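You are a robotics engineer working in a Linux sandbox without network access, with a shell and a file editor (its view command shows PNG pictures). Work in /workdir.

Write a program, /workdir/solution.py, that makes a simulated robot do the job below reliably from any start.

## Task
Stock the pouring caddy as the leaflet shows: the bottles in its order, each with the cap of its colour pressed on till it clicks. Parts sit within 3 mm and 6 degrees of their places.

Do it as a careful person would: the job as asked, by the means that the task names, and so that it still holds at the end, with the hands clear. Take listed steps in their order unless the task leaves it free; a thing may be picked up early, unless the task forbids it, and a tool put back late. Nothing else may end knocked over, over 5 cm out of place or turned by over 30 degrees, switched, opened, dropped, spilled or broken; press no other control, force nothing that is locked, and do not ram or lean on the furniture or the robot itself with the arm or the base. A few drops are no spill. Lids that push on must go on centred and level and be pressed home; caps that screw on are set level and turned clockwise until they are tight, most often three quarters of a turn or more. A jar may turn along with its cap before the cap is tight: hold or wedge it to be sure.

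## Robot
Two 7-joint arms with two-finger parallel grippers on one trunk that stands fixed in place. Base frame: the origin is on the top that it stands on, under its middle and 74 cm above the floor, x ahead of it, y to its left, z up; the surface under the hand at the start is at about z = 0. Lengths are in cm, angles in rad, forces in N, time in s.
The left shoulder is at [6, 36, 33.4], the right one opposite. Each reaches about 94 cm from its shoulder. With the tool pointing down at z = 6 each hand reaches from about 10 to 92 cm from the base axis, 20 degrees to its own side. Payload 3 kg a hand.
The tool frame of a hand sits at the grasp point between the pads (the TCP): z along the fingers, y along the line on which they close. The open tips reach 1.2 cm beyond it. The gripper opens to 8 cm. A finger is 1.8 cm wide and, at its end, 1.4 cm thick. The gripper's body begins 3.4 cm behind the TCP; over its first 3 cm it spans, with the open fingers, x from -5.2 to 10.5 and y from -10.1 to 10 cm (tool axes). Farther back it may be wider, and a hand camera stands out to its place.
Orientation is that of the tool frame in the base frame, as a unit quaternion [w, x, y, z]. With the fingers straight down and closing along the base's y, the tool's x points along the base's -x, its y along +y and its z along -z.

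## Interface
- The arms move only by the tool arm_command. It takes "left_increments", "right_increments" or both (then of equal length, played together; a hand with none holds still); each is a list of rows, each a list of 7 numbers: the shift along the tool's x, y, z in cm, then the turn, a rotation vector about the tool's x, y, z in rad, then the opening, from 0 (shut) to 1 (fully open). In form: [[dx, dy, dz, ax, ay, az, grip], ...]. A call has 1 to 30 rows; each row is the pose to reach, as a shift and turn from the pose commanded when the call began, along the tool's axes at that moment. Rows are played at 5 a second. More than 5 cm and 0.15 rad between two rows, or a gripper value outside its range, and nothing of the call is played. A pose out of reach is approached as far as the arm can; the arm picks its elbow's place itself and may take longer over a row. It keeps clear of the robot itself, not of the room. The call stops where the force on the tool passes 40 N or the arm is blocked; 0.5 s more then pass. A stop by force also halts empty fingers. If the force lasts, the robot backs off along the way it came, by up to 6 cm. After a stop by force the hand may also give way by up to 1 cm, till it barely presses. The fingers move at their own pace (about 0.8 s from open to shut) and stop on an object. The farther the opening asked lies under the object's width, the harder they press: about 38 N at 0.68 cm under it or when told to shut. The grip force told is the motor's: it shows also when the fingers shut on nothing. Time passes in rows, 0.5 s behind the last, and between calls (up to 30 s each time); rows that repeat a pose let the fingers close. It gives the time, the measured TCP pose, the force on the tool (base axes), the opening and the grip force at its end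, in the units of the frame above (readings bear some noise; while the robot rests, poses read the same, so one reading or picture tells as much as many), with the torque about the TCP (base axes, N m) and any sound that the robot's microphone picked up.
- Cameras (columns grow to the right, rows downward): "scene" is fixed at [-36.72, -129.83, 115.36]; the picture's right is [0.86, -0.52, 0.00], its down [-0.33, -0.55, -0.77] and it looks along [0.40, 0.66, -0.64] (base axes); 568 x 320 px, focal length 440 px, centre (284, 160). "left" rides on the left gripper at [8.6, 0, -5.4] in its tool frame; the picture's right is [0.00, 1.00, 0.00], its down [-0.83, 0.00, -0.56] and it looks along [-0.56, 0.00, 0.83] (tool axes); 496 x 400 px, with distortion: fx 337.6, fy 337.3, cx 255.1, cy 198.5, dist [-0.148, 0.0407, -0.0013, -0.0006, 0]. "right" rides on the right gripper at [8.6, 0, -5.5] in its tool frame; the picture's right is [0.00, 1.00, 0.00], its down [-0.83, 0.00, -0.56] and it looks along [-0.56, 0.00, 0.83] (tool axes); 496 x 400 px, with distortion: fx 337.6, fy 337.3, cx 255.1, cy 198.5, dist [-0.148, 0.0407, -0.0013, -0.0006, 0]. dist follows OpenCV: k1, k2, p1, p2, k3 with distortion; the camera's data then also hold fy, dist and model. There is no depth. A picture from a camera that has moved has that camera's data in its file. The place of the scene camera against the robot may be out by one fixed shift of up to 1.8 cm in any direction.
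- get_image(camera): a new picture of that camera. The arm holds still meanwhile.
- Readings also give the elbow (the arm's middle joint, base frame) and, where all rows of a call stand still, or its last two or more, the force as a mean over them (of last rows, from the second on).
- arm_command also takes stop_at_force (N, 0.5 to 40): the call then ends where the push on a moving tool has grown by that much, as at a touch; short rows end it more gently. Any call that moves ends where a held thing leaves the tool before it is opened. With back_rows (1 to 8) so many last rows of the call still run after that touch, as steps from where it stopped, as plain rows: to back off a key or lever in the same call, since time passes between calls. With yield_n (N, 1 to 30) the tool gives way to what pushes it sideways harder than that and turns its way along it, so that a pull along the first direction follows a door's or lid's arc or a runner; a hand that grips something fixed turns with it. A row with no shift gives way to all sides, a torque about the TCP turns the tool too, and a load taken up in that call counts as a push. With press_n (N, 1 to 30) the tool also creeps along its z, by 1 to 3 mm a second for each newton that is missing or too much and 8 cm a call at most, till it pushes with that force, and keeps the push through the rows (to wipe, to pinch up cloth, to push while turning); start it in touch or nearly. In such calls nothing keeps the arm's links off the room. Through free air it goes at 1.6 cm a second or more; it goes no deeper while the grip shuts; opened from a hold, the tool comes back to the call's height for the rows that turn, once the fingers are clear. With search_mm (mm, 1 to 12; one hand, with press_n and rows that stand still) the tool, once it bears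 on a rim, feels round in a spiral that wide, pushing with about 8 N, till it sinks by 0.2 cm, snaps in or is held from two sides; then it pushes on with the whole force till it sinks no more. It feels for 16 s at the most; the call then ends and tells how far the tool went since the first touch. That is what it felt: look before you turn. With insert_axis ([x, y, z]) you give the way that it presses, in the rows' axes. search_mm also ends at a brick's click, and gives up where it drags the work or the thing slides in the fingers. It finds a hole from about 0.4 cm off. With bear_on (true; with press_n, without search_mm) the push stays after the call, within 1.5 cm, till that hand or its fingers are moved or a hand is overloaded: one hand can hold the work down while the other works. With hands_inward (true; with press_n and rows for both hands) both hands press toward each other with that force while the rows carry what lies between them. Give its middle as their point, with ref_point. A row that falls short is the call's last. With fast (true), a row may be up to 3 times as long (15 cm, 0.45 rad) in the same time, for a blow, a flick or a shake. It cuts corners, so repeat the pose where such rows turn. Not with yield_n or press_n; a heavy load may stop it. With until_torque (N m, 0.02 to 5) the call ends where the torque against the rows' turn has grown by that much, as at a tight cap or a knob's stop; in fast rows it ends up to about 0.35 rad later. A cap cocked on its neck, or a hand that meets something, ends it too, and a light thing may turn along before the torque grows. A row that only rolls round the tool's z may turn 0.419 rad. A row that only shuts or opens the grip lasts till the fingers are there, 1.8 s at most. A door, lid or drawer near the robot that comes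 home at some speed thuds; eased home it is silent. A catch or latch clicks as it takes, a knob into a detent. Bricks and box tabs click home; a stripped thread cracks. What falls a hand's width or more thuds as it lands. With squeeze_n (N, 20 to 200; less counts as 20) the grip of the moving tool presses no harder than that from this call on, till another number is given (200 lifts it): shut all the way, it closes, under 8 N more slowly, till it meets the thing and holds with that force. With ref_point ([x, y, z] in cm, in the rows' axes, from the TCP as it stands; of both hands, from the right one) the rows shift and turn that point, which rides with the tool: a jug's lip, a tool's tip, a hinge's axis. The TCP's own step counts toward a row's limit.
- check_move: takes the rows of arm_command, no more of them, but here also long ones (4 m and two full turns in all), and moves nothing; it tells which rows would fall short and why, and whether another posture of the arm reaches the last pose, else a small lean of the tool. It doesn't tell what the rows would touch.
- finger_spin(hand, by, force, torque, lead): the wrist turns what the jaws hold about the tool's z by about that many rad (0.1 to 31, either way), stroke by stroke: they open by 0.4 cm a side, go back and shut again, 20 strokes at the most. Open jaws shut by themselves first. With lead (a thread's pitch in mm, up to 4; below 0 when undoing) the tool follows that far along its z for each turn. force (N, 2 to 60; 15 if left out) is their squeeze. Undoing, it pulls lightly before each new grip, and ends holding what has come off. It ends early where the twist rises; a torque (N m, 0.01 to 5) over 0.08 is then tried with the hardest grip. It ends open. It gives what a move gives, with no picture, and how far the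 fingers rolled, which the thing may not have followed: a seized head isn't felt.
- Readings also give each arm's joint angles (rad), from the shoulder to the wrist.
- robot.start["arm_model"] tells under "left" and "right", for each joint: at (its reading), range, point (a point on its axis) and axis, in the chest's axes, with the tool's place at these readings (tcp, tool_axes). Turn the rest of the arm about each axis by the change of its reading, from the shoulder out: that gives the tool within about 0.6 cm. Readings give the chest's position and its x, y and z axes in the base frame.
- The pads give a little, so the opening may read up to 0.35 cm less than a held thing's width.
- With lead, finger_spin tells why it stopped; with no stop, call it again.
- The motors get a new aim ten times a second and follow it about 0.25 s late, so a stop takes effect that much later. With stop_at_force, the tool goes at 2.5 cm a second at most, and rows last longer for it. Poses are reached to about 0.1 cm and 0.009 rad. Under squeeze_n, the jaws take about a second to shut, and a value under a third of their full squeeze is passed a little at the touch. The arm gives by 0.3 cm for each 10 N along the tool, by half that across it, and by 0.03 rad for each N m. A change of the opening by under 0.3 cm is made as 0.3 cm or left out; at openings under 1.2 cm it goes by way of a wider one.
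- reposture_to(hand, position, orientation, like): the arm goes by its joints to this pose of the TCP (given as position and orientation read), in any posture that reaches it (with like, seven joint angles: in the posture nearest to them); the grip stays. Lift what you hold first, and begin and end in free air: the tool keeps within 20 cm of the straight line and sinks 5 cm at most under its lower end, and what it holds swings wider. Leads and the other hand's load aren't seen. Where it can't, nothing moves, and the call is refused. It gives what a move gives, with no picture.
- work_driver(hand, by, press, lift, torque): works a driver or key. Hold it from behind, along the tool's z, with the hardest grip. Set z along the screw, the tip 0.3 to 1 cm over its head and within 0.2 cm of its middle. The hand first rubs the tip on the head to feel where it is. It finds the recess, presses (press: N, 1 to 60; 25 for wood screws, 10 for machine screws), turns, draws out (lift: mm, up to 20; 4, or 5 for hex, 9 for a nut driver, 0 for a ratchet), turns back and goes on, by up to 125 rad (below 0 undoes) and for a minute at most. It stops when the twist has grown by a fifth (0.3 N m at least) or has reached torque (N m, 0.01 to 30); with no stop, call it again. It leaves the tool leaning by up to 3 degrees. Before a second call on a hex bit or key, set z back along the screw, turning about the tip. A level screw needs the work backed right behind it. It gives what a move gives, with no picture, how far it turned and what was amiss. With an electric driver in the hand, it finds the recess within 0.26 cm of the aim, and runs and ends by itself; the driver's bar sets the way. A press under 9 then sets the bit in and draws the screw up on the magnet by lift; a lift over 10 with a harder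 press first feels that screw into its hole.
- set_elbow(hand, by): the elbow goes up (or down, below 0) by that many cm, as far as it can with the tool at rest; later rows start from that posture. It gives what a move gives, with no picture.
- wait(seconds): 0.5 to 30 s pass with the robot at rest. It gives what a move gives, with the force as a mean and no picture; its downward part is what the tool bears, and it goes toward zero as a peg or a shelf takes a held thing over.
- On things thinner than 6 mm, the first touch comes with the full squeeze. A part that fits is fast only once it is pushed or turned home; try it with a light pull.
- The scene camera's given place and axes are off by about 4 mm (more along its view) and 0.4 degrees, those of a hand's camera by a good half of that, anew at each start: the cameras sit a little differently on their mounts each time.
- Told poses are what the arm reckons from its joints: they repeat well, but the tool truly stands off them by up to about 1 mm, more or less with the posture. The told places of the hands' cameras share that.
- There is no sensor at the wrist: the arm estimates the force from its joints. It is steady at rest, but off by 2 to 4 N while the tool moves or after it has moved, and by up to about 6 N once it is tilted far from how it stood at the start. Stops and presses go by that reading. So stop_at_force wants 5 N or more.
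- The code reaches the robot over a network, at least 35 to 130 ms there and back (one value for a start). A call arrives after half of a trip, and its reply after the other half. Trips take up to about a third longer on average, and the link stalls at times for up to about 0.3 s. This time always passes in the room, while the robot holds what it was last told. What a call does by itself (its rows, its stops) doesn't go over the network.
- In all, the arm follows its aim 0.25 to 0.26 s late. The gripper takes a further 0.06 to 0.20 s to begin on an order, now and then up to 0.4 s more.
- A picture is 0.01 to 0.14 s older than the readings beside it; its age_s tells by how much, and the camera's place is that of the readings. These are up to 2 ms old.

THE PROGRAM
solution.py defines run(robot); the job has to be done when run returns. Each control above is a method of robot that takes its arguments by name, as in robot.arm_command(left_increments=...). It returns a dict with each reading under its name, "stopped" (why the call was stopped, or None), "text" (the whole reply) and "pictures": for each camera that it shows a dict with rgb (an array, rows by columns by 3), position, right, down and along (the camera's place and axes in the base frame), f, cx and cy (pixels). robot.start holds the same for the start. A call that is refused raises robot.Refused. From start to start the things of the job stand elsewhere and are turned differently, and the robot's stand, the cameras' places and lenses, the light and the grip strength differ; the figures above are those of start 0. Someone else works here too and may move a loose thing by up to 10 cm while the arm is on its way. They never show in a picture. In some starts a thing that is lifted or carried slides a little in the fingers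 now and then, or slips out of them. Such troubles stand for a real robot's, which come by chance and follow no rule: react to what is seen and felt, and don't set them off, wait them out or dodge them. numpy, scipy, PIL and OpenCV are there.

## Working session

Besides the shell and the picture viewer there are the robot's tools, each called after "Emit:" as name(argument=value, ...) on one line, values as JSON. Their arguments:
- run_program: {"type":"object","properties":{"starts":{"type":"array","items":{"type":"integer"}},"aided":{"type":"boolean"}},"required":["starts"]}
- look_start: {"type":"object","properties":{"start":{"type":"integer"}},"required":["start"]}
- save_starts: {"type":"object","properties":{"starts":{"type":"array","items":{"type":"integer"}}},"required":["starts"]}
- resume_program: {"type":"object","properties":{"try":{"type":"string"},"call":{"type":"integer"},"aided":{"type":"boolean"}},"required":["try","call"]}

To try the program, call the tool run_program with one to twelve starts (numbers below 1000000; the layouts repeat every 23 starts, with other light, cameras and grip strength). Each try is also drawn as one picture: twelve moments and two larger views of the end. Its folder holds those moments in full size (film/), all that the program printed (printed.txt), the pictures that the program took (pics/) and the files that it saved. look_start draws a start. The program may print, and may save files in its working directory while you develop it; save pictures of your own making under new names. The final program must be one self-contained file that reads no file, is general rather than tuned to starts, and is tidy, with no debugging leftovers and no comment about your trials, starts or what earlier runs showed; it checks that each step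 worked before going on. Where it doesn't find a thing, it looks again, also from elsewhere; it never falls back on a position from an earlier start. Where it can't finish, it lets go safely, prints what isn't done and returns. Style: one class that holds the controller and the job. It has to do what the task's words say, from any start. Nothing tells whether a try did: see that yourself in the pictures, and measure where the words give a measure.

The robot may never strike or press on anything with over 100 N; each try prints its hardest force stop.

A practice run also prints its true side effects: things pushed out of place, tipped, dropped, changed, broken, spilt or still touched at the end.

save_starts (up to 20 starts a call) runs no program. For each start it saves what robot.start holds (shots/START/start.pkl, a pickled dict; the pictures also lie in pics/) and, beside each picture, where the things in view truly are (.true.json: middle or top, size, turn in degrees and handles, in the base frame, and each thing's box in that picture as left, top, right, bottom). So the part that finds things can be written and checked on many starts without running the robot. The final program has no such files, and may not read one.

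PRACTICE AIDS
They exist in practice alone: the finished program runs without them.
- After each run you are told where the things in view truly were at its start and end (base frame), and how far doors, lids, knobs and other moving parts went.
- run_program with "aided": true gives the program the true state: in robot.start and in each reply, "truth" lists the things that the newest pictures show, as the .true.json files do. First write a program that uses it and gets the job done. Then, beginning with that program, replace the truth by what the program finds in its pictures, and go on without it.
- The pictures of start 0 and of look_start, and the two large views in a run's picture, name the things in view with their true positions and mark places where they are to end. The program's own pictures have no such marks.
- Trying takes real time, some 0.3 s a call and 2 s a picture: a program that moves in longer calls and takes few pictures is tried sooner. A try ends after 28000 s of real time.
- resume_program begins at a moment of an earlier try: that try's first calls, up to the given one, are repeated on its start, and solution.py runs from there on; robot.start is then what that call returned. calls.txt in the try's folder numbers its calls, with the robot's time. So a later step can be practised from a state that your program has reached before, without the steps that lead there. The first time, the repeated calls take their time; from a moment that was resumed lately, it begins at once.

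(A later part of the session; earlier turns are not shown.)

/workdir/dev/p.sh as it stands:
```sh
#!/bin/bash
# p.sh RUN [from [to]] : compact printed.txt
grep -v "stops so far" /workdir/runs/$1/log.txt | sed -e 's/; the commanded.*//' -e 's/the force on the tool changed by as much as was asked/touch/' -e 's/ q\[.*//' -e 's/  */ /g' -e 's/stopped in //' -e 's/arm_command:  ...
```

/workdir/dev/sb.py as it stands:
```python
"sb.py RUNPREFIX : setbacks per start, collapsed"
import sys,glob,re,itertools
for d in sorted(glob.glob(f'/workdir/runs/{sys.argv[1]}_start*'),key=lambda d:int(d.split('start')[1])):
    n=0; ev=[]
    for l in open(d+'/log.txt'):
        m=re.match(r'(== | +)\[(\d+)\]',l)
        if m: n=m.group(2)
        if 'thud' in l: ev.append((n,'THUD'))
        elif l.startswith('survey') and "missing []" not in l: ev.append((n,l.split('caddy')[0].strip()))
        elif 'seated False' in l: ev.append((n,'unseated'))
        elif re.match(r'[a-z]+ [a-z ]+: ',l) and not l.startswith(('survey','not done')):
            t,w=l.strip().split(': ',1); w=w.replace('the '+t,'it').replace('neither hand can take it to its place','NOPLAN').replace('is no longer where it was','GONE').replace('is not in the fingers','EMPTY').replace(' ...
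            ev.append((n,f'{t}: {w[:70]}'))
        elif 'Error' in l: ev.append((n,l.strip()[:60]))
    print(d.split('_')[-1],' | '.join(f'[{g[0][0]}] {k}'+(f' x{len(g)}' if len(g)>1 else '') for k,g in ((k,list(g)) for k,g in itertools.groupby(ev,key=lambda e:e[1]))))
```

```bash
cd /workdir; cat src/10_geometry.py src/20_arms.py src/30_kit.py
```

```text
"""Stocks the pouring caddy as its leaflet shows.

Lengths are in cm, angles in rad, forces in N. A pose is a 4 x 4 matrix. The file has four
layers: rigid motions and solids, the arms' geometry, the kit's shapes with the vision that
fits them to pictures, and the class that drives the robot through the job.
"""
import itertools
from collections import defaultdict, namedtuple
from contextlib import suppress
from dataclasses import dataclass, field, replace
from functools import cached_property, lru_cache

import cv2
import numpy as np
from scipy import ndimage
from scipy.spatial.transform import Rotation

# ------------------------------------------------------------------ rigid motions and solids

UP = np.array([0.0, 0.0, 1.0])


def shift(x=0.0, y=0.0, z=0.0):
    pose = np.eye(4)
    pose[:3, 3] = x, y, z
    return pose


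def shifts(vectors):
    """The poses of an array of shifts."""
    poses = np.tile(np.eye(4), np.shape(vectors)[:-1] + (1, 1))
    poses[..., :3, 3] = vectors
    return poses


def turn(axis, angle):
    """A turn about "x", "y" or "z"; an array of angles gives an array of poses."""
    i, j = {"x": (1, 2), "y": (2, 0), "z": (0, 1)}[axis]
    pose = np.tile(np.eye(4), np.shape(angle) + (1, 1))
    pose[..., i, i] = pose[..., j, j] = np.cos(angle)
    pose[..., j, i] = np.sin(angle)
    pose[..., i, j] = -np.sin(angle)
    return pose


def motion(six):
    """The pose of a shift and a rotation vector; rows of them give an array of poses."""
    six = np.array(six, float)
    pose = shifts(six[..., :3])
    pose[..., :3, :3] = Rotation.from_rotvec(six[..., 3:]).as_matrix()
    return pose


def six_of(pose):
    return np.r_[pose[:3, 3], Rotation.from_matrix(pose[:3, :3]).as_rotvec()]


def inverse(pose):
    return np.linalg.inv(pose)


def carry(pose, points):
    """Points moved by a pose, or by each of an array of poses."""
    return np.asarray(points, float) @ np.swapaxes(pose[..., :3, :3], -1, -2) + pose[..., None, :3, 3]


def norm(vectors):
    return np.linalg.norm(vectors, axis=-1)


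def unit(vectors):
    return vectors / np.maximum(norm(vectors), 1e-9)[..., None]


def around(count):
    return np.arange(count) * 2 * np.pi / count


def heading(vector):
    return np.arctan2(vector[1], vector[0])


def lean(pose):
    """The angle between a pose's z and the vertical."""
    return np.arccos(np.clip(pose[..., 2, 2], -1, 1))


# A box, or a cylinder about its z, grown all round by pad.
Solid = namedtuple("Solid", "pose half round pad", defaults=(False, 0.0))


def box(low, high, pose=np.eye(4)):
    low, high = np.array(low, float), np.array(high, float)
    return Solid(pose @ shift(*(low + high) / 2), (high - low) / 2)


def drum(radius, low, high, pose=np.eye(4)):
    return box((-radius, -radius, low), (radius, radius, high), pose)._replace(round=True)


def floor_at(level):
    return box((-200, -200, -50), (200, 200, level))


def balls(spheres):
    return [Solid(shift(*sphere[:3]), np.zeros(3), False, sphere[3]) for sphere in spheres]


def sphere_gap(centres, radii, others, other_radii):
    """For each row the least gap between two sets of spheres."""
    squares = (centres ** 2).sum(2)[:, :, None] + (others ** 2).sum(2)[:, None] - 2 * centres @ np.swapaxes(others, 1, 2)
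    return (np.sqrt(np.abs(squares)) - radii[:, None] - other_radii).min((1, 2), initial=Solids.FAR)


class Solids:
    """A set of solids that answers distance and line-of-sight questions."""
    FAR = 5.0

    def __init__(self, solids):
        poses, self.half, self.round, self.pad = (np.array(column) for column in zip(*solids))
        self.axes, self.middle = poses[:, :3, :3], poses[:, :3, 3]
        self.bound = norm(self.half) + self.pad

    def room(self, centres, radii):
        """The least gap to the solids, up to FAR, for each row of spheres."""
        if centres.size > 40000 and len(centres) > 1:
            return np.concatenate([self.room(half, radii) for half in np.array_split(centres, 2)])
        points = centres.reshape(-1, 3)
        radii = np.broadcast_to(radii, centres.shape[:-1]).ravel()
        apart = (points ** 2).sum(1)[:, None] + (self.middle ** 2).sum(1) - 2 * points @ self.middle.T
        i, j = np.nonzero(apart < (radii[:, None] + self.bound + self.FAR) ** 2)
        local = np.abs(np.einsum("nab,na->nb", self.axes[j], points[i] - self.middle[j]))
        out = local - self.half[j]
        is_round = self.round[j]
        out[is_round, 0] = norm(local[is_round, :2]) - self.half[j[is_round], 0]
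        out[is_round, 1] = -99.0
        gaps = norm(np.maximum(out, 0)) + np.minimum(out.max(1), 0) - self.pad[j] - radii[i]
        least = np.full(len(centres), self.FAR)
        np.minimum.at(least, i // centres.shape[1], gaps)
        return least

    def hide(self, eye, points, grow=0.0):
        """Which points the solids hide from the eye."""
        rays = points - eye
        to_middle = self.middle - eye
        along = np.clip(rays @ to_middle.T / (rays ** 2).sum(1)[:, None], 0, 1)
        miss = (to_middle ** 2).sum(1) - 2 * along * (rays @ to_middle.T) + along ** 2 * (rays ** 2).sum(1)[:, None]
        i, j = np.nonzero(miss < (self.bound + grow) ** 2)
        start = np.einsum("nab,na->nb", self.axes[j], -to_middle[j])
        way = np.einsum("nab,na->nb", self.axes[j], rays[i]) + 1e-9
        half = self.half[j] + (self.pad[j] + grow)[:, None]
        ends = np.sort([(-half - start) / way, (half - start) / way], axis=0)
        enter, leave = np.maximum(ends[0].max(1), 0), np.minimum(ends[1].min(1), 1)
        nearest = np.clip(-(start * way)[:, :2].sum(1) / (way[:, :2] ** 2).sum(1), enter, leave)
        off_axis = norm(start[:, :2] + nearest[:, None] * way[:, :2])
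        hit = (enter < leave) & (~self.round[j] | (off_axis < half[:, 0]))
        return np.bincount(i[hit], minlength=len(points)) > 0


# ---------------------------------------------------------------------------------- the arms

HANDS = ("left", "right")
OTHER = {"left": "right", "right": "left"}
ARM_FOOT = {"left": shift(6, 36, 0.1), "right": shift(6, -36, 0.1)}
# The left arm is the mirror image of the right one, which the following figures describe.
MIRROR = {"left": np.diag([1.0, -1, 1, 1]), "right": np.eye(4)}
# Each link's frame in that of the link before, and how joint readings map to their turns.
LINK_STEPS = [shift(*offset) @ turn("x", twist * np.pi / 2) for offset, twist in (
    ((0, 0, 33.3), 0), ((0, 0, 0), -1), ((0, -31.6, 0), 1), ((8.25, 0, 0), 1),
    ((-8.25, 38.4, 0), -1), ((0, 0, 0), 1), ((8.8, 0, 0), 1))]
JOINT_SIGN = np.array([1, 1, 1, -1, 1, -1, 1])
JOINT_ZERO = np.pi * np.array([0, 0, 0, 0, 0, 1, 0.25])
TOOL_STEP = shift(z=20.72) @ turn("z", 0.75 * np.pi)
JOINT_LOW = np.array([-2.86, -1.72, -2.86, 0.45, -2.86, -0.57, -3.64])
JOINT_HIGH = np.array([2.86, 1.72, 2.86, 3.03, 2.86, 2.45, 2.07])
# Out of the way, pointing sideways, with the shoulder's housing set along x or along y.
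PARKS = np.array([[-1.3, -0.1, 0, 1.9, 0, 1.3, -0.8], [0, -0.2, -1.4, 1.9, 0, 1.3, -0.8]])
DRAWN_IN = np.array([0, -0.25, 0, 2.3, 0, 1.2, 0])  # The hand is high and near, whichever way the arm points.
DOWN = turn("y", np.pi)
CAMERA = shift(8.57, 0, -5.54) @ turn("y", -0.5974) @ turn("z", np.pi / 2)
FULL_GAP = 8.0


def beads(start, end, radius, count):
    return [(*point, radius) for point in np.linspace(start, end, count)]


LINK_SPHERES = {
    1: [(0, 0, -15.9, 5.5), (0, 0, -11.2, 4.9), (0, -1.1, -6.4, 4.8), (0, -3.2, -2.1, 5.7), (0, -8, 1.5, 5.7), (0, -3, 0, 5.6)],
    2: [(0, -1.7, 7.5, 6.1), (0, -3.4, 4.4, 6.0), (0, -7, 1.9, 5.8)] + beads((0, -11, 0), (0, -19, 0), 5.8, 3),
    3: beads((0, 0, -12), (0, 0, -8), 5.8, 2) + beads((3, 2, -4), (8.25, 6, 0), 5.8, 3),
    4: beads((0, 0, 6), (-5, 4, 2), 5.8, 3) + beads((-8.25, 8, 0), (-8.25, 12, 0), 5.8, 2),
    5: (beads((0, 0, -26), (0, 2, -20), 5.8, 3) + beads((0, 6, -16), (0, 6.3, -13), 4.2, 2)
        + beads((0, 6, -8.9), (0, 7.4, -4.6), 3.4, 2) + [(0, 4, 0, 5.1), (0, 8.1, 0.6, 4.8)]),
    6: [(-1.7, -1.2, 0.9, 5.2), (5, 0, 0, 5.3)] + beads((9, -2.9, 0), (8.4, 4.4, 0), 4.6, 3)}
HAND_SPHERES = np.array(
    beads((0, 0, -13.3), (0, 0, -16), 4.6, 2) + beads((0, -6.8, -12.7), (0, 6.8, -12.7), 2.2, 5)
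    + [bead for z in (-5.8, -8.0, -10.0) for bead in beads((0, -8, z), (0, 8, z), 2.3, 9)]
    + [bead for x in (-1.1, 1.1) for bead in beads((x, -9.2, -4.45), (x, 9.2, -4.45), 1.05, 13)]
    + [bead for y in (-0.9, 0.9) for bead in beads((-4.3, y, -5.2), (-4.3, y, -7.4), 1.15, 3)]
    + beads((3.5, 0, -9.1), (7.2, 0, -7.6), 0.9, 3) + [(9.2, 0, -6.6, 2.1)])
FINGER_SPHERES = np.array(
    [(x, y, z, 0.48) for x in (-0.45, 0.45) for y in (0.48, 0.95) for z in (0.72, -0.05)]
    + [(x, 0.7, 1.1, 0.1) for x in (-0.8, 0.8)]
    + [(x, y, z, r) for x in (-0.4, 0.4) for y, z, r in ((1.4, -1.0, 0.6), (1.9, -1.9, 0.7))] + [(0, 1.8, -2.8, 1.0)])
# The arms' feet and columns, and the camera mast between them.
TRUNK = [solid for foot in ARM_FOOT.values() for solid in (
    drum(7.3, 0, 4, foot), drum(6.1, 0, 20, foot),
    box((-15.5, -9.5, 0), (1, 9.5, 1.5), foot), box((-14, -7.5, 0), (0, 7.5, 11), foot))] + [
    drum(4.9, 0, 8), box((-11, -2.8, 8), (7.5, 2.8, 11.2)), box((-45, -2.5, 11), (2.5, 2.5, 110))]
# The robot will not bring a hand or a link within this berth of its other links, or of a zone round each foot.
BERTH = 1.75
FOOT_ZONES = [drum(8.9, 0, 14.1, foot)._replace(pad=BERTH) for foot in ARM_FOOT.values()]


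def link_frames(hand, postures):
    """For each posture the frames of the seven links (1 to 7) and of the tool (8)."""
    turns = turn("z", np.atleast_2d(postures) * JOINT_SIGN + JOINT_ZERO)
    frames = [np.broadcast_to(ARM_FOOT[hand] @ MIRROR[hand], (len(turns), 4, 4))]
    for joint, step in enumerate(LINK_STEPS):
        frames.append(frames[-1] @ step @ turns[:, joint])
    return np.stack(frames + [frames[-1] @ TOOL_STEP @ MIRROR[hand]], axis=1)


def tool_at(hand, posture):
    return link_frames(hand, posture)[0, 8]


def link_spheres(frames, links):
    spheres = [np.array(LINK_SPHERES[link]) for link in links]
    centres = [carry(frames[:, link], own[:, :3]) for link, own in zip(links, spheres)]
    return np.concatenate(centres, axis=1), np.concatenate(spheres)[:, 3]


def finger_spheres(gap):
    finger = FINGER_SPHERES + (0, gap / 2, 0, 0)
    return np.vstack([finger, finger * (1, -1, 1, 1)])


def hand_spheres(gap):
    return np.vstack([HAND_SPHERES, finger_spheres(gap)])


def arm_solids(hand, posture, ahead=1.2):
    """The links, and the gripper as a box that ends so far ahead of the TCP."""
    frames = link_frames(hand, posture)
    centres, radii = link_spheres(frames, LINK_SPHERES)
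    return balls(np.c_[centres[0], radii]) + [box((-5.3, -10.3, -18), (11, 10.3, ahead), frames[0, 8])]


def finger_solids(tool, gap):
    return [box(low, high, tool @ turn("z", side) @ shift(y=gap / 2)) for side in (0, np.pi) for low, high in (
        ((-0.9, 0, -0.55), (0.9, 1.4, 1.2)), ((-1, 0.7, -1.6), (1, 2.3, -0.55)), ((-1.05, 0, -3.4), (1.05, 2.7, -1.6)))]


def outer_room(frames, spheres, solids):
    """For each posture the gap from the arm, with a margin, and from the tool's spheres to the solids."""
    return np.minimum(solids.room(*link_spheres(frames, range(2, 7))) - 0.8, solids.room(carry(frames[:, 8], spheres[:, :3]), spheres[:, 3]))


def guarded(spheres):
    """The radii with which the robot reckons for its berth: the camera, far out along x, is slimmer than its sphere."""
    return spheres[:, 3] - 0.9 * (spheres[:, 0] > 9)


def hand_room(tools, spheres, solids):
    """For each tool pose the gap from the spheres to the solids and, with a little grace, to the zones round the feet."""
    centres = carry(tools, spheres[:, :3])
    return np.minimum(solids.room(centres, spheres[:, 3]), Solids(FOOT_ZONES).room(centres, guarded(spheres)) + 0.2)


def inner_room(frames, spheres, zones):
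    """For each posture the gap beyond the berth from the arm to itself and to the zones; a load needs no berth."""
    bare = len(HAND_SPHERES) + 2 * len(FINGER_SPHERES)
    (upper, upper_radii), (wrist, wrist_radii) = link_spheres(frames, (1, 2)), link_spheres(frames, (5, 6))
    gripper, radii = carry(frames[:, 8], spheres[:, :3]), spheres[:, 3] + BERTH * (np.arange(len(spheres)) < bare)
    far, far_radii = np.hstack([wrist[:, 3:], gripper]), np.r_[wrist_radii[3:] + BERTH, radii]
    return np.min([sphere_gap(far, far_radii, upper, upper_radii), sphere_gap(gripper[:, 7:], spheres[7:, 3], wrist[:, :5], wrist_radii[:5]),
                   zones.room(gripper[:, :bare], guarded(spheres[:bare])), zones.room(*link_spheres(frames, range(3, 7)))], axis=0)


def arm_room(hand, postures, spheres, solids, zones=None):
    """For each posture the room to spare; that toward the robot's own berth counts double, since it does no harm to meet it."""
    frames = link_frames(hand, postures)
    return np.minimum(outer_room(frames, spheres, solids), 2 * inner_room(frames, spheres, zones) if zones else np.inf)


def limit_room(postures):
    return np.minimum(postures - JOINT_LOW, JOINT_HIGH - postures)


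def solve_postures(hand, tools, steps=65):
    """The postures that reach each tool pose, sampled over the last joint: (postures, pose index)."""
    last = np.linspace(-2.8, 2.8, steps)
    wrist = (MIRROR[hand] @ tools @ MIRROR[hand] @ inverse(TOOL_STEP))[:, None] @ inverse(LINK_STEPS[6] @ turn("z", last))
    index, last = np.repeat(np.arange(len(tools)), steps), np.tile(last, len(tools))
    wrist = wrist.reshape(-1, 4, 4)
    shoulder = np.einsum("nab,na->nb", wrist[:, :3, :3], (ARM_FOOT["right"] @ LINK_STEPS[0])[:3, 3] - wrist[:, :3, 3])
    upper, fore = np.hypot(31.6, 8.25), np.hypot(38.4, 8.25)
    with np.errstate(invalid="ignore"):
        elbow = (np.arccos((upper ** 2 + fore ** 2 - norm(shoulder) ** 2) / (2 * upper * fore))
                 - np.pi - np.arctan(8.25 / 31.6) - np.arctan(8.25 / 38.4))
        across = 8.25 - 8.25 * np.cos(elbow) - 31.6 * np.sin(elbow)
        along = 8.25 * np.sin(elbow) - 31.6 * np.cos(elbow) - 38.4
        roll = np.arcsin(shoulder[:, 2] / across)
    real = np.isfinite(roll)
    index, last, wrist, shoulder, elbow, across, along, roll = (
        values[real] for values in (index, last, wrist, shoulder, elbow, across, along, roll))
    found = []
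    for fifth in (roll, np.pi - roll):
        sixth = np.arctan2(along, across * np.cos(fifth)) - np.arctan2(shoulder[:, 1], shoulder[:, 0])
        chain = LINK_STEPS[3] @ turn("z", elbow) @ LINK_STEPS[4] @ turn("z", fifth) @ LINK_STEPS[5] @ turn("z", sixth)
        axes = wrist[:, :3, :3] @ np.swapaxes(chain[:, :3, :3], 1, 2)
        for side in (1, -1):
            found.append(np.c_[np.arctan2(side * axes[:, 1, 2], side * axes[:, 0, 2]), side * lean(axes),
                               np.arctan2(side * axes[:, 2, 1], -side * axes[:, 2, 0]), elbow, fifth, sixth, last])
    middle = (JOINT_LOW + JOINT_HIGH) / 2
    postures = ((np.vstack(found) - JOINT_ZERO) * JOINT_SIGN - middle + np.pi) % (2 * np.pi) - np.pi + middle
< truncated lines 319-390 >
...to be lighter or darker than what is around it.
Part = namedtuple("Part", "points colour light", defaults=("own", 0))
# A way to hold a thing: the tool's pose in the thing's frame and the width between the pads.
# In a loose grip the thing may twist, so that is good only for taking it to a handier place.
Grip = namedtuple("Grip", "pose width cost loose", defaults=(False,))
# A hollow thing has the same outline in so many poses turned about its y. Its mouth tells them apart:
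# the points on its rim are lighter by more than shade than those inside or, with none given, than the table.
Mouth = namedtuple("Mouth", "twins rim inside shade", defaults=(0.15,))
ROUND = 24
UPRIGHT, ON_SIDE, ON_FACE, ON_HEAD = np.eye(4), turn("y", -np.pi / 2), turn("x", np.pi / 2), turn("y", np.pi)
ACROSS = turn("z", np.pi / 2)


def lathe(*profile, at=(0, 0)):
    return np.array([(at[0] + r * np.cos(a), at[1] + r * np.sin(a), z) for r, z in profile for a in around(32)])


def block(width, depth, *heights, at=(0, 0)):
    return np.array([(at[0] + i * width / 2, at[1] + j * depth / 2, z) for i in (-1, 1) for j in (-1, 1) for z in heights])


def border(width, depth, height):
    """Points round a rectangle."""
    ring = lathe((1, 0))
    return ring / np.abs(ring).max(1, keepdims=True) * (width / 2, depth / 2, 0) + height * UP


def blade(*profile):
    """A 3 mm plate in the xz plane, from half widths and heights."""
    return np.array([(i * half, j * 0.15, z) for half, z in profile for i in (-1, 1) for j in (-1, 1)])


def grips(width, *ways, cost=0.0, frame=UPRIGHT):
    """Grips that close along y, from (tilt in degrees toward x, TCP x, TCP z), each with the camera on either side."""
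    return [Grip(frame @ shift(x, 0, z) @ turn("y", np.radians(tilt)) @ DOWN @ turn("z", side), width, cost + min(abs(tilt) / 15, 3))
            for tilt, x, z in ways for side in (0, np.pi)]


def all_round(width, *spots, frame=UPRIGHT):
    """Grips on each of the spots (x, z), tilted from above to below."""
    return grips(width, *((tilt, x, z) for tilt in range(0, 181, 15) for x, z in spots), cost=2, frame=frame)


def edge_grips(width, *heights):
    """Grips across a plate at those heights, so shallow that the fingertips' lowest corners stay clear of what it lies on."""
    ways = [(tilt, 1.2 * np.sin(a) + 0.9 * abs(np.cos(a)) - 0.09, z + 1.2 * np.cos(a) - 0.9 * np.sin(a) * np.sign(90 - tilt))
            for tilt in (10, 25, 40, 45, 52, 60, 90, 120, 135) for a in [np.radians(tilt)] for z in heights]
    return grips(width, *ways, cost=2, frame=ACROSS)


def opening_for(grip):
    return max(grip.width + 0.9, 1.3)


def is_over_table(tools, grip):
    """In which of the tool poses the hand points downward and is clear of the table."""
    spheres = hand_spheres(opening_for(grip))
    return (tools[:, 2, 2] < -0.4) & ((carry(tools, spheres[:, :3])[..., 2] - spheres[:, 3]).min(1) > 0.05)


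def with_load(spheres, thing, grip):
    own = thing.shape.spheres
    return np.vstack([spheres, np.c_[carry(inverse(grip.pose), own[:, :3]), own[:, 3]]])


@dataclass(frozen=True, eq=False)
class Shape:
    """A kind of thing, in a frame that stands on the middle of its foot as it does in the caddy."""
    name: str
    parts: list
    solids: list
    spins: int = 2       # Turns about z under which it looks the same.
    grips: list = ()
    lies: list = (UPRIGHT,)  # How it can rest on a table, the usual way first.
    entry: float = 2.1   # Height over its seat at which it starts to slide in.
    drop: float = 0.5    # Height over its seat at which it may be let go.
    sure: float = 0.15   # Score from which a sighting of it counts,
    chance: float = 0.0  # and the score that stray edges may give it in its empty seat.
    spares: list = ()    # More grips, for when it has fallen over or is hemmed in.
    squeeze: int = 200
    lever: float = 9.0   # Gripped farther than this to the side of its middle, it pivots by its weight.
    corner: tuple = ()   # For sharp edges: x and y of the corner that goes in first, negated for a socket,
    cant: float = 0.7    # and how much lower than the far side that corner is held.
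    mouth: Mouth = None

    @cached_property
    def points(self):
        return np.vstack([part.points for part in self.parts])

    @cached_property
    def middle(self):
        return (self.points.min(0) + self.points.max(0)) / 2

    @cached_property
    def radius(self):
        return norm(self.points - self.middle).max()

    @cached_property
    def clearing(self):
        """How far a hand goes straight up from it, or with it, before it may go sideways."""
        return max(self.entry, 1.8) + 0.8

    @cached_property
    def probes(self):
        """Points spread through its first part."""
        points = self.parts[0].points
        return points[np.random.default_rng(0).integers(len(points), size=(60, 3))].mean(1)

    @cached_property
    def skin(self):
        """Its outermost points and some between them."""
        rng = np.random.default_rng(0)
        pairs, shares = self.points[rng.integers(len(self.points), size=(2, 120))], rng.uniform(size=(120, 1))
        return np.vstack([self.points[::1 + len(self.points) // 80], shares * pairs[0] + (1 - shares) * pairs[1]])

    @cached_property
    def turns(self):
        return turn("z", around(self.spins))

    @cached_property
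    def spare_grips(self):
        """The spares in which the open hand is clear of the thing."""
        hands = [hand_spheres(opening_for(grip)) for grip in self.spares]
        return [grip for grip, hand in zip(self.spares, hands) if Solids(self.solids).room(carry(grip.pose[None], hand[:, :3]), hand[:, 3]) > 0.2]

    @cached_property
    def ways_in(self):
        """For each corner that can lead: that corner, and the poses over the rim that edge it in.

        They are: canted above the opening, the corner dipped into it, the corner pressed against
        the opening's sides, upright, and centred.
        """
        ways, dip = [], 0.65 * self.cant
        for spin, side in itertools.product(self.turns[::max(self.spins // 12, 1)], (1, -1)):
            half = np.array([side * self.corner[0], self.corner[1], 0])
            corner, slope, outward = carry(spin, [half * np.sign(self.corner[0]), np.divide(
                self.cant / 2 * np.sign(self.corner[0]), half, out=np.zeros(3), where=half != 0), np.sign(half)])
            canted = shift(*corner) @ motion(np.r_[0, 0, 0, np.cross(UP, slope)]) @ shift(*-corner)
            steps = shifts([out * outward - depth * UP for out, depth in ((-0.3, -0.3), (-0.3, dip), (0.2, dip), (0.2, dip + 0.25), (0, dip + 0.45))])
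            ways.append((corner, steps @ ([canted] * 3 + [UPRIGHT] * 2)))
        return ways

    @cached_property
    def rests(self):
        """Its poses on a table, with its middle over the origin."""
        centred = [pose @ shift(*-self.middle) for pose in self.lies]
        return [shift(z=-carry(pose, self.points)[:, 2].min()) @ pose for pose in centred]

    def best_rest(self, grip):
        """The index of the first rest in which a hand with that grip is clear of the table."""
        return next((index for index, rest in enumerate(self.rests) if is_over_table(rest @ self.turns @ grip.pose, grip).any()), len(self.rests))

    @cached_property
    def spheres(self):
        half = self.points.max(0) - self.middle
        radius = half.min() if half.min() > 0.5 else 0.6
        spots = [np.linspace(radius - size, size - radius, int(np.ceil(size / radius - 0.1))) if size > 1.1 * radius else [0] for size in half]
        return np.array([(*self.middle + spot, 1.15 * radius + 0.1) for spot in itertools.product(*spots)])


ORDER = ("green", "red", "yellow", "purple", "orange", "blue")
DECK, FLOOR, RACK_TOP = 3.2, 1.1, 2.5
SURFACES = np.array([0, RACK_TOP, DECK])
PITCH = 5.4
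WELLS = [(PITCH * (index - 2.5), 4.2) for index in range(6)]
POCKET, CUP_HOLE, STRAINER_HOLE, POST = (-11.8, -3.4), (-3.6, -3.4), (3.2, -3.4), (10.0, -3.4)
SLOTS = [(15.5, -1.6), (15.5, -5.2)]
RIBS = (-1.3, 1.3)
RACK_SLOTS = [shift(u, 0, 0.5) @ turn("z", np.pi / 2) for u in (-7.5, -2.5, 2.5, 7.5)]

CADDY = Shape(
    "caddy",
    [Part(block(35.6, 15, 0, DECK), light=-1), Part(block(35.6, 15, DECK), None), Part(block(3.18, 3.18, 4.2, at=POST), None, 1),
     Part(block(7.94, 5.14, DECK, at=POCKET), None), *(Part(block(1.87, 0.42, DECK, at=at), None, -1) for at in SLOTS),
     *(Part(lathe((r, DECK), at=at), None) for at, r in [(CUP_HOLE, 1.96), (STRAINER_HOLE, 1.25)] + [(at, 1.85) for at in WELLS])],
    [box((x0, y0, 0), (x1, y1, top)) for x0, x1, y0, y1, top in (
        (-7.83, 17.8, -7.5, 7.5, DECK), (-17.8, -7, -0.83, 7.5, DECK), (-17.8, -7, -7.5, -5.97, DECK), (-17.8, -15.77, -7.5, 0, DECK),
        (-17.8, -7, -7.5, 0, FLOOR), (8.4, 11.6, -5, -1.8, 4.2))], spins=1, sure=0.3)
LEAFLET = Shape("leaflet", [Part(block(15, 42, 0, at=(7.5, 0)))], [box((0, -21.5, 0), (13, 21.5, 30.5), turn("y", np.pi / 6))])
RACK = Shape("rack", [Part(block(19, 6, RACK_TOP), None), Part(block(19, 6, 0, RACK_TOP), None, -1)],
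             [box((-9.5, -3, 0), (9.5, 3, RACK_TOP))], spins=1)
BOTTLE = Shape(
    "bottle",
    [Part(lathe((1.7, 0), (1.8, 0.15), (1.8, 6.0), (1.65, 6.5), (1.2, 7.0))),
     Part(lathe((1.13, 7.0), (1.13, 8.0)), "white"), Part(lathe((0.48, 8.0), (0.2, 9.8)), "white")],
    [drum(1.8, 0, 6.4), drum(1.4, 6.4, 7), drum(1.13, 7, 8), drum(0.4, 8, 9.8)], ROUND,
    grips(2.26, (0, 0, 8.25), (20, 0.2, 8.45), (35, 0.4, 8.5)) + grips(3.6, (45, 0.3, 5.5), cost=1), [UPRIGHT, ON_SIDE], sure=0.11,
    spares=grips(2.26, (50, 0.4, 8.4), (63, 0.4, 8.3), cost=2) + all_round(3.6, (0.3, 1.5), (0.3, 3.5), (0.3, 5.5)), squeeze=20, lever=3.0)
CAP = Shape(
    "cap", [Part(lathe((0.85, 0), (0.85, 2.15), (0.65, 2.4))), Part(lathe((0.85, 0), (0.85, 2.15)), None)], [drum(0.85, 0, 2.4)], ROUND,
    grips(1.7, (0, 0, 1.9), (45, 0.75, 1.55), (90, 0.5, 1.2), (122, 0.72, 0.2), (180, 0, 0.5)),
    [ON_SIDE, UPRIGHT, ON_HEAD], entry=1.8, drop=0, sure=0.29, mouth=Mouth(2, lathe((0.65, 0)), lathe((0.2, 0))))
SPLIT_CUP = Shape(
    "split cup", [Part(block(5, 7.8, 0, 5), None), Part(block(5, 7.8, 5), None, 1)],
    [box((-2.5, -3.9, 0), (2.5, 3.9, 0.3))] + [box(low, high, turn("z", side)) for side in (0, np.pi) for low, high in (
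        ((2.2, -3.9, 0), (2.5, 3.9, 5)), ((-2.5, 3.6, 0), (2.5, 3.9, 5)))],
    grips=grips(0.3, (0, 0, 4.7), *((side * tilt, side * x, 4.9) for tilt, x in ((20, 0.4), (40, 0.8)) for side in (-1, 1)), frame=shift(y=3.75)),
    lies=[UPRIGHT, ON_SIDE, ON_FACE, ON_HEAD], sure=0.3, corner=(2.5, 3.9), mouth=Mouth(4, border(4.7, 7.5, 5), border(3.4, 6.2, 5)),
    spares=all_round(5, (0, 0.5), (0, 4.5), (2.9, 0.6), (2.9, 4.4), frame=ACROSS))
DIVIDER = Shape(
    "divider", [Part(blade((2.15, 0), (2.15, 4.9), (1.1, 6.6)))], [box((-2.15, -0.15, 0), (2.15, 0.15, 5.7)), box((-1.4, -0.15, 5.7), (1.4, 0.15, 6.6))],
    grips=grips(0.3, (0, 0, 6.3)) + grips(0.3, (12, 2.2, 5.4), (18, 2.1, 5.6), (25, 2.0, 5.8), (35, 1.7, 6.1), cost=0.5),
    lies=[ON_FACE], entry=4.7, drop=3.5, corner=(2.15, 0), spares=edge_grips(4.3, 4.3))
STIRRER = Shape(
    "stirrer", [Part(block(1.8, 0.3, 0, 11.5), None)], [box((-0.9, -0.15, 0), (0.9, 0.15, 11.5))],
    grips=grips(0.3, *((tilt, 0, 10.6) for tilt in (0, 20, 40, 60))) + grips(1.8, (0, 0, 10.6), (20, 0, 10.6), (40, 0, 10.6), cost=2, frame=ACROSS),
    lies=[ON_FACE], sure=0.3, chance=0.42, corner=(0.9, 0), cant=0.6, spares=edge_grips(1.8, 10.5, 6.5, 1.0))
CANVAS = Shape(
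    "canvas", [Part(block(5, 5, 0, 1.8), None, -1)], [box((-2.5, -2.5, 0), (2.5, 2.5, 1.8))], 4,
    grips(5, (0, 0, 1.45), (0, 1.2, 1.7), (20, 0, 1.7), (20, 1.2, 1.7), (35, 0.8, 1.7), (50, 0.8, 1.7)), [UPRIGHT, ON_SIDE, ON_HEAD],
    entry=1.0, drop=0, sure=0.2, corner=(-1.65, -1.65), cant=0.45, mouth=Mouth(2, border(4.1, 4.1, 0), np.zeros((0, 3)), -0.45),
    spares=all_round(5, (0, 0.3), (2.1, 0.3), (2.1, 1.5)), squeeze=30)
STRAINER = Shape(
    "strainer", [Part(lathe((2.4, 4.4), (2.4, 5.3))), Part(lathe((1.1, 0), (1.2, 0.2), (1.2, 2.4)))],
    [drum(1.2, 0, 2.6), drum(1.8, 2.6, 4.0), drum(2.4, 4.0, 5.3)], ROUND, grips(4.8, (0, 0, 5.1), (20, 0, 5.2), (35, 0, 5.2), (50, 0, 5.2)),
    [UPRIGHT, turn("y", -1.29), turn("y", -2.0), ON_HEAD],  # Let go in the third way, it tips over into the second.
    spares=all_round(4.8, (0.2, 4.85)) + all_round(2.4, (0.2, 0.6)), squeeze=20)
MEASURING_CUP = Shape(
    "measuring cup", [Part(lathe((1.9, 0), (1.9, 4.8)))], [drum(1.9, 0, 4.8)], ROUND,
    grips(3.8, (0, 0, 4.4), (20, 0, 4.4), (35, 0, 4.4), (50, 0, 4.4)), [UPRIGHT, ON_SIDE, ON_HEAD],
    sure=0.2, corner=(1.9, 0), mouth=Mouth(2, lathe((1.76, 4.8)), lathe((1.2, 4.8)), 0.03),
    spares=all_round(3.8, (0.3, 0.4), (0.3, 2.4), (0.3, 4.4)), squeeze=20)
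PLATES = (DIVIDER, STIRRER)
PAD_PROFILE = [(0.947, -0.589)] + [(0.377 + 0.57 * np.cos(a), 0.566 + 0.57 * np.sin(a)) for a in np.linspace(0, np.pi / 2, 5)]
PADS = Shape("open pads", [Part(np.array([(i * x, side * y, z) for x, z in PAD_PROFILE for i in (-1, 1) for y in (4.04, 4.91)]), None, -1)
                           for side in (-1, 1)], [])


@dataclass(eq=False)
class Thing:
    shape: Shape
    colour: str
    pose: np.ndarray = None   # None while it is lost or in a hand.
    host: "Thing" = None      # What it belongs in or on,
    seat: np.ndarray = None   # and where, in that thing's frame.
    base: "Thing" = None      # What it is in or on now.

    def __str__(self):
        return f"{self.colour} {self.shape.name}"

    @property
    def middle(self):
        return carry(self.pose, [self.shape.middle])[0]

    @property
    def probes(self):
        return carry(self.pose, self.shape.probes)

    @property
    def solids(self):
        return [solid._replace(pose=self.pose @ solid.pose) for solid in self.shape.solids]

    @property
    def is_level(self):
        """Tells if it is taken to lie in one of its rests."""
        return np.isclose(np.array(self.shape.lies)[:, 2, 2], self.pose[2, 2], 0, 1e-6).any()

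    @property
    def goal(self):
        return self.host.pose @ self.seat


def stock_list(caddy):
    """The things that go into the caddy, in the order of the leaflet's steps."""
    def thing(shape, colour, host, at, height, angle=0.0):
        return Thing(shape, colour, None, host, shift(*at, height) @ turn("z", angle))

    bottles = [thing(BOTTLE, colour, caddy, well, FLOOR) for colour, well in zip(ORDER, WELLS)]
    cup = thing(SPLIT_CUP, "white", caddy, POCKET, FLOOR, np.pi / 2)
    return [*bottles, *(thing(CAP, bottle.colour, bottle, (0, 0), 8.0) for bottle in bottles),
            cup, *(thing(DIVIDER, "teal", cup, (0, rib), 0.3) for rib in RIBS),
            thing(CANVAS, "black", caddy, POST, DECK), thing(STRAINER, "pink", caddy, STRAINER_HOLE, FLOOR),
            thing(MEASURING_CUP, "sky", caddy, CUP_HOLE, FLOOR), *(thing(STIRRER, "birch", caddy, slot, FLOOR) for slot in SLOTS)]
```

```bash
cd /workdir; python3 dev/sb.py 036_start158 | tr '|' '\n' | cut -c1-160; echo; python3 dev/sb.py 036_start159 | tr '|' '\n' | cut -c1-160; cat dev/b.sh
```

```text
#!/bin/bash
# b.sh RUN a b : brief log
W=${W:-135} /workdir/dev/p.sh $1 $2 $3 | grep -v "${X:-resight\|settle\|^==\|edge at\|TEXT\|neither\|release}" | sed 's/^ \[[0-9]*\] no pick/no pick/' | awk '!/^no pick/ || !s[$0]++' | uniq
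```

```bash
cd /workdir; cat src/80_job.py
```

```text
    # ---- the job

    def is_ready(self, thing):
        """Tells if what the thing belongs in or on is in its own place."""
        return thing.host.pose is not None and (thing.host is self.caddy or thing.host in self.done)

    def is_seated(self, thing):
        """Tells if the thing was last seen in its seat."""
        if thing.pose is None or thing.base is not thing.host or thing.shape is CAP:
            return False
        off = inverse(thing.goal) @ thing.pose
        return norm(off[:3, 3] * (0.6, 0.6, 1) if thing in self.done else off[:3, 3]) < 0.35 and lean(off) < 0.09

    def recover(self):
        """Gets the hands clear of the table after a setback."""
        for hand in HANDS:
            if self.carries(hand):
                with suppress(Setback):
                    self.check_load()
            if not self.load and self.opening[hand] == 0 and self.read(hand, "finger_gap") > 0.03:
                self.set_fingers(hand, max(self.read(hand, "finger_gap") + 0.8, 1.3))
            self.rise(hand)
            if not self.load and self.opening[hand] < FULL_GAP:
                self.open_hand(hand)

    def check_seat(self, thing, pictures):
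        """Counts the thing as done if the pictures show it in its seat; else it is stuck or lost."""
        is_seen = self.note(thing, self.sight_seated(thing, pictures), thing.host)
        if is_seen and self.is_seated(thing):
            self.done.add(thing)
            self.move(thing, thing.goal)
        else:
            self.done.discard(thing)
            self.move(thing, thing.pose if is_seen else None)

    def step(self, thing):
        """Takes the thing one move nearer to its seat."""
        self.find_lost(thing)
        if not self.load and thing in self.unfaced:
            self.face(thing)
        if self.is_seated(thing):
            self.done.add(thing)
            return
        if not self.load:
            self.take(thing)
        hand, is_due = self.load.hand, self.load.thing is thing
        self.deliver(thing)
        if is_due and thing.base and thing not in self.done:
            self.move(thing, None)
            picture = self.picture(hand)
            self.review(picture, self.caddy)
            self.check_seat(thing, [picture])

    def put_in(self, thing):
        """Works on a thing until it is in its seat, cannot be found or has been tried often enough."""
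        self.setbacks = 0
        for _ in range(ATTEMPTS):
            if self.reading["clock"] > TIME_LIMIT:
                raise Setback("the job takes too long")
            try:
                self.step(thing)
            except Setback as setback:
                print(f"{thing}: {setback}")
                self.setbacks, self.misses = self.setbacks + 1, self.misses + 1
                self.recover()
            if thing in self.done or {thing, self.caddy} & self.given_up:
                break
        if self.load:
            self.let_go()

    def inspect(self):
        """Checks that all that has been put in the caddy is still in its seat; a cap has been checked by its click."""
        if pictures := self.caddy.pose is not None and self.look_round(self.caddy.middle[:2], 38):
            self.refit_caddy(pictures)
            for thing in self.stock:
                if thing in self.done and thing.shape is not CAP and self.is_ready(thing):
                    self.check_seat(thing, pictures)

    def start_up(self):
        """Lifts both hands and draws them back from whatever stands ahead."""
        for hand in HANDS:
            self.calibrate(hand, self.robot.start["pictures"][hand])
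            pose = self.tool(hand)
            pose[2, 3] = max(pose[2, 3], 39)
            self.glide(hand, pose)
            pose[0, 3] = min(pose[0, 3], 44)
            self.glide(hand, pose)

    def work(self):
        try:
            self.start_up()
            self.survey()
            for _ in range(PASSES):
                self.given_up.clear()
                for thing in self.stock:
                    if thing not in self.done and (thing.host is self.caddy or thing.host in self.done):
                        self.put_in(thing)
                self.inspect()
                if self.done == set(self.stock):
                    break
            for hand in HANDS:
                self.park(hand, self.parks(hand)[0])
        except Setback as setback:
            print(f"Stopped: {setback}")
            if self.load:
                self.let_go()
        for thing in self.stock:
            if thing not in self.done:
                print(f"Not done: the {thing} is not in its place.")


def run(robot):
    CaddyStocker(robot).work()
```

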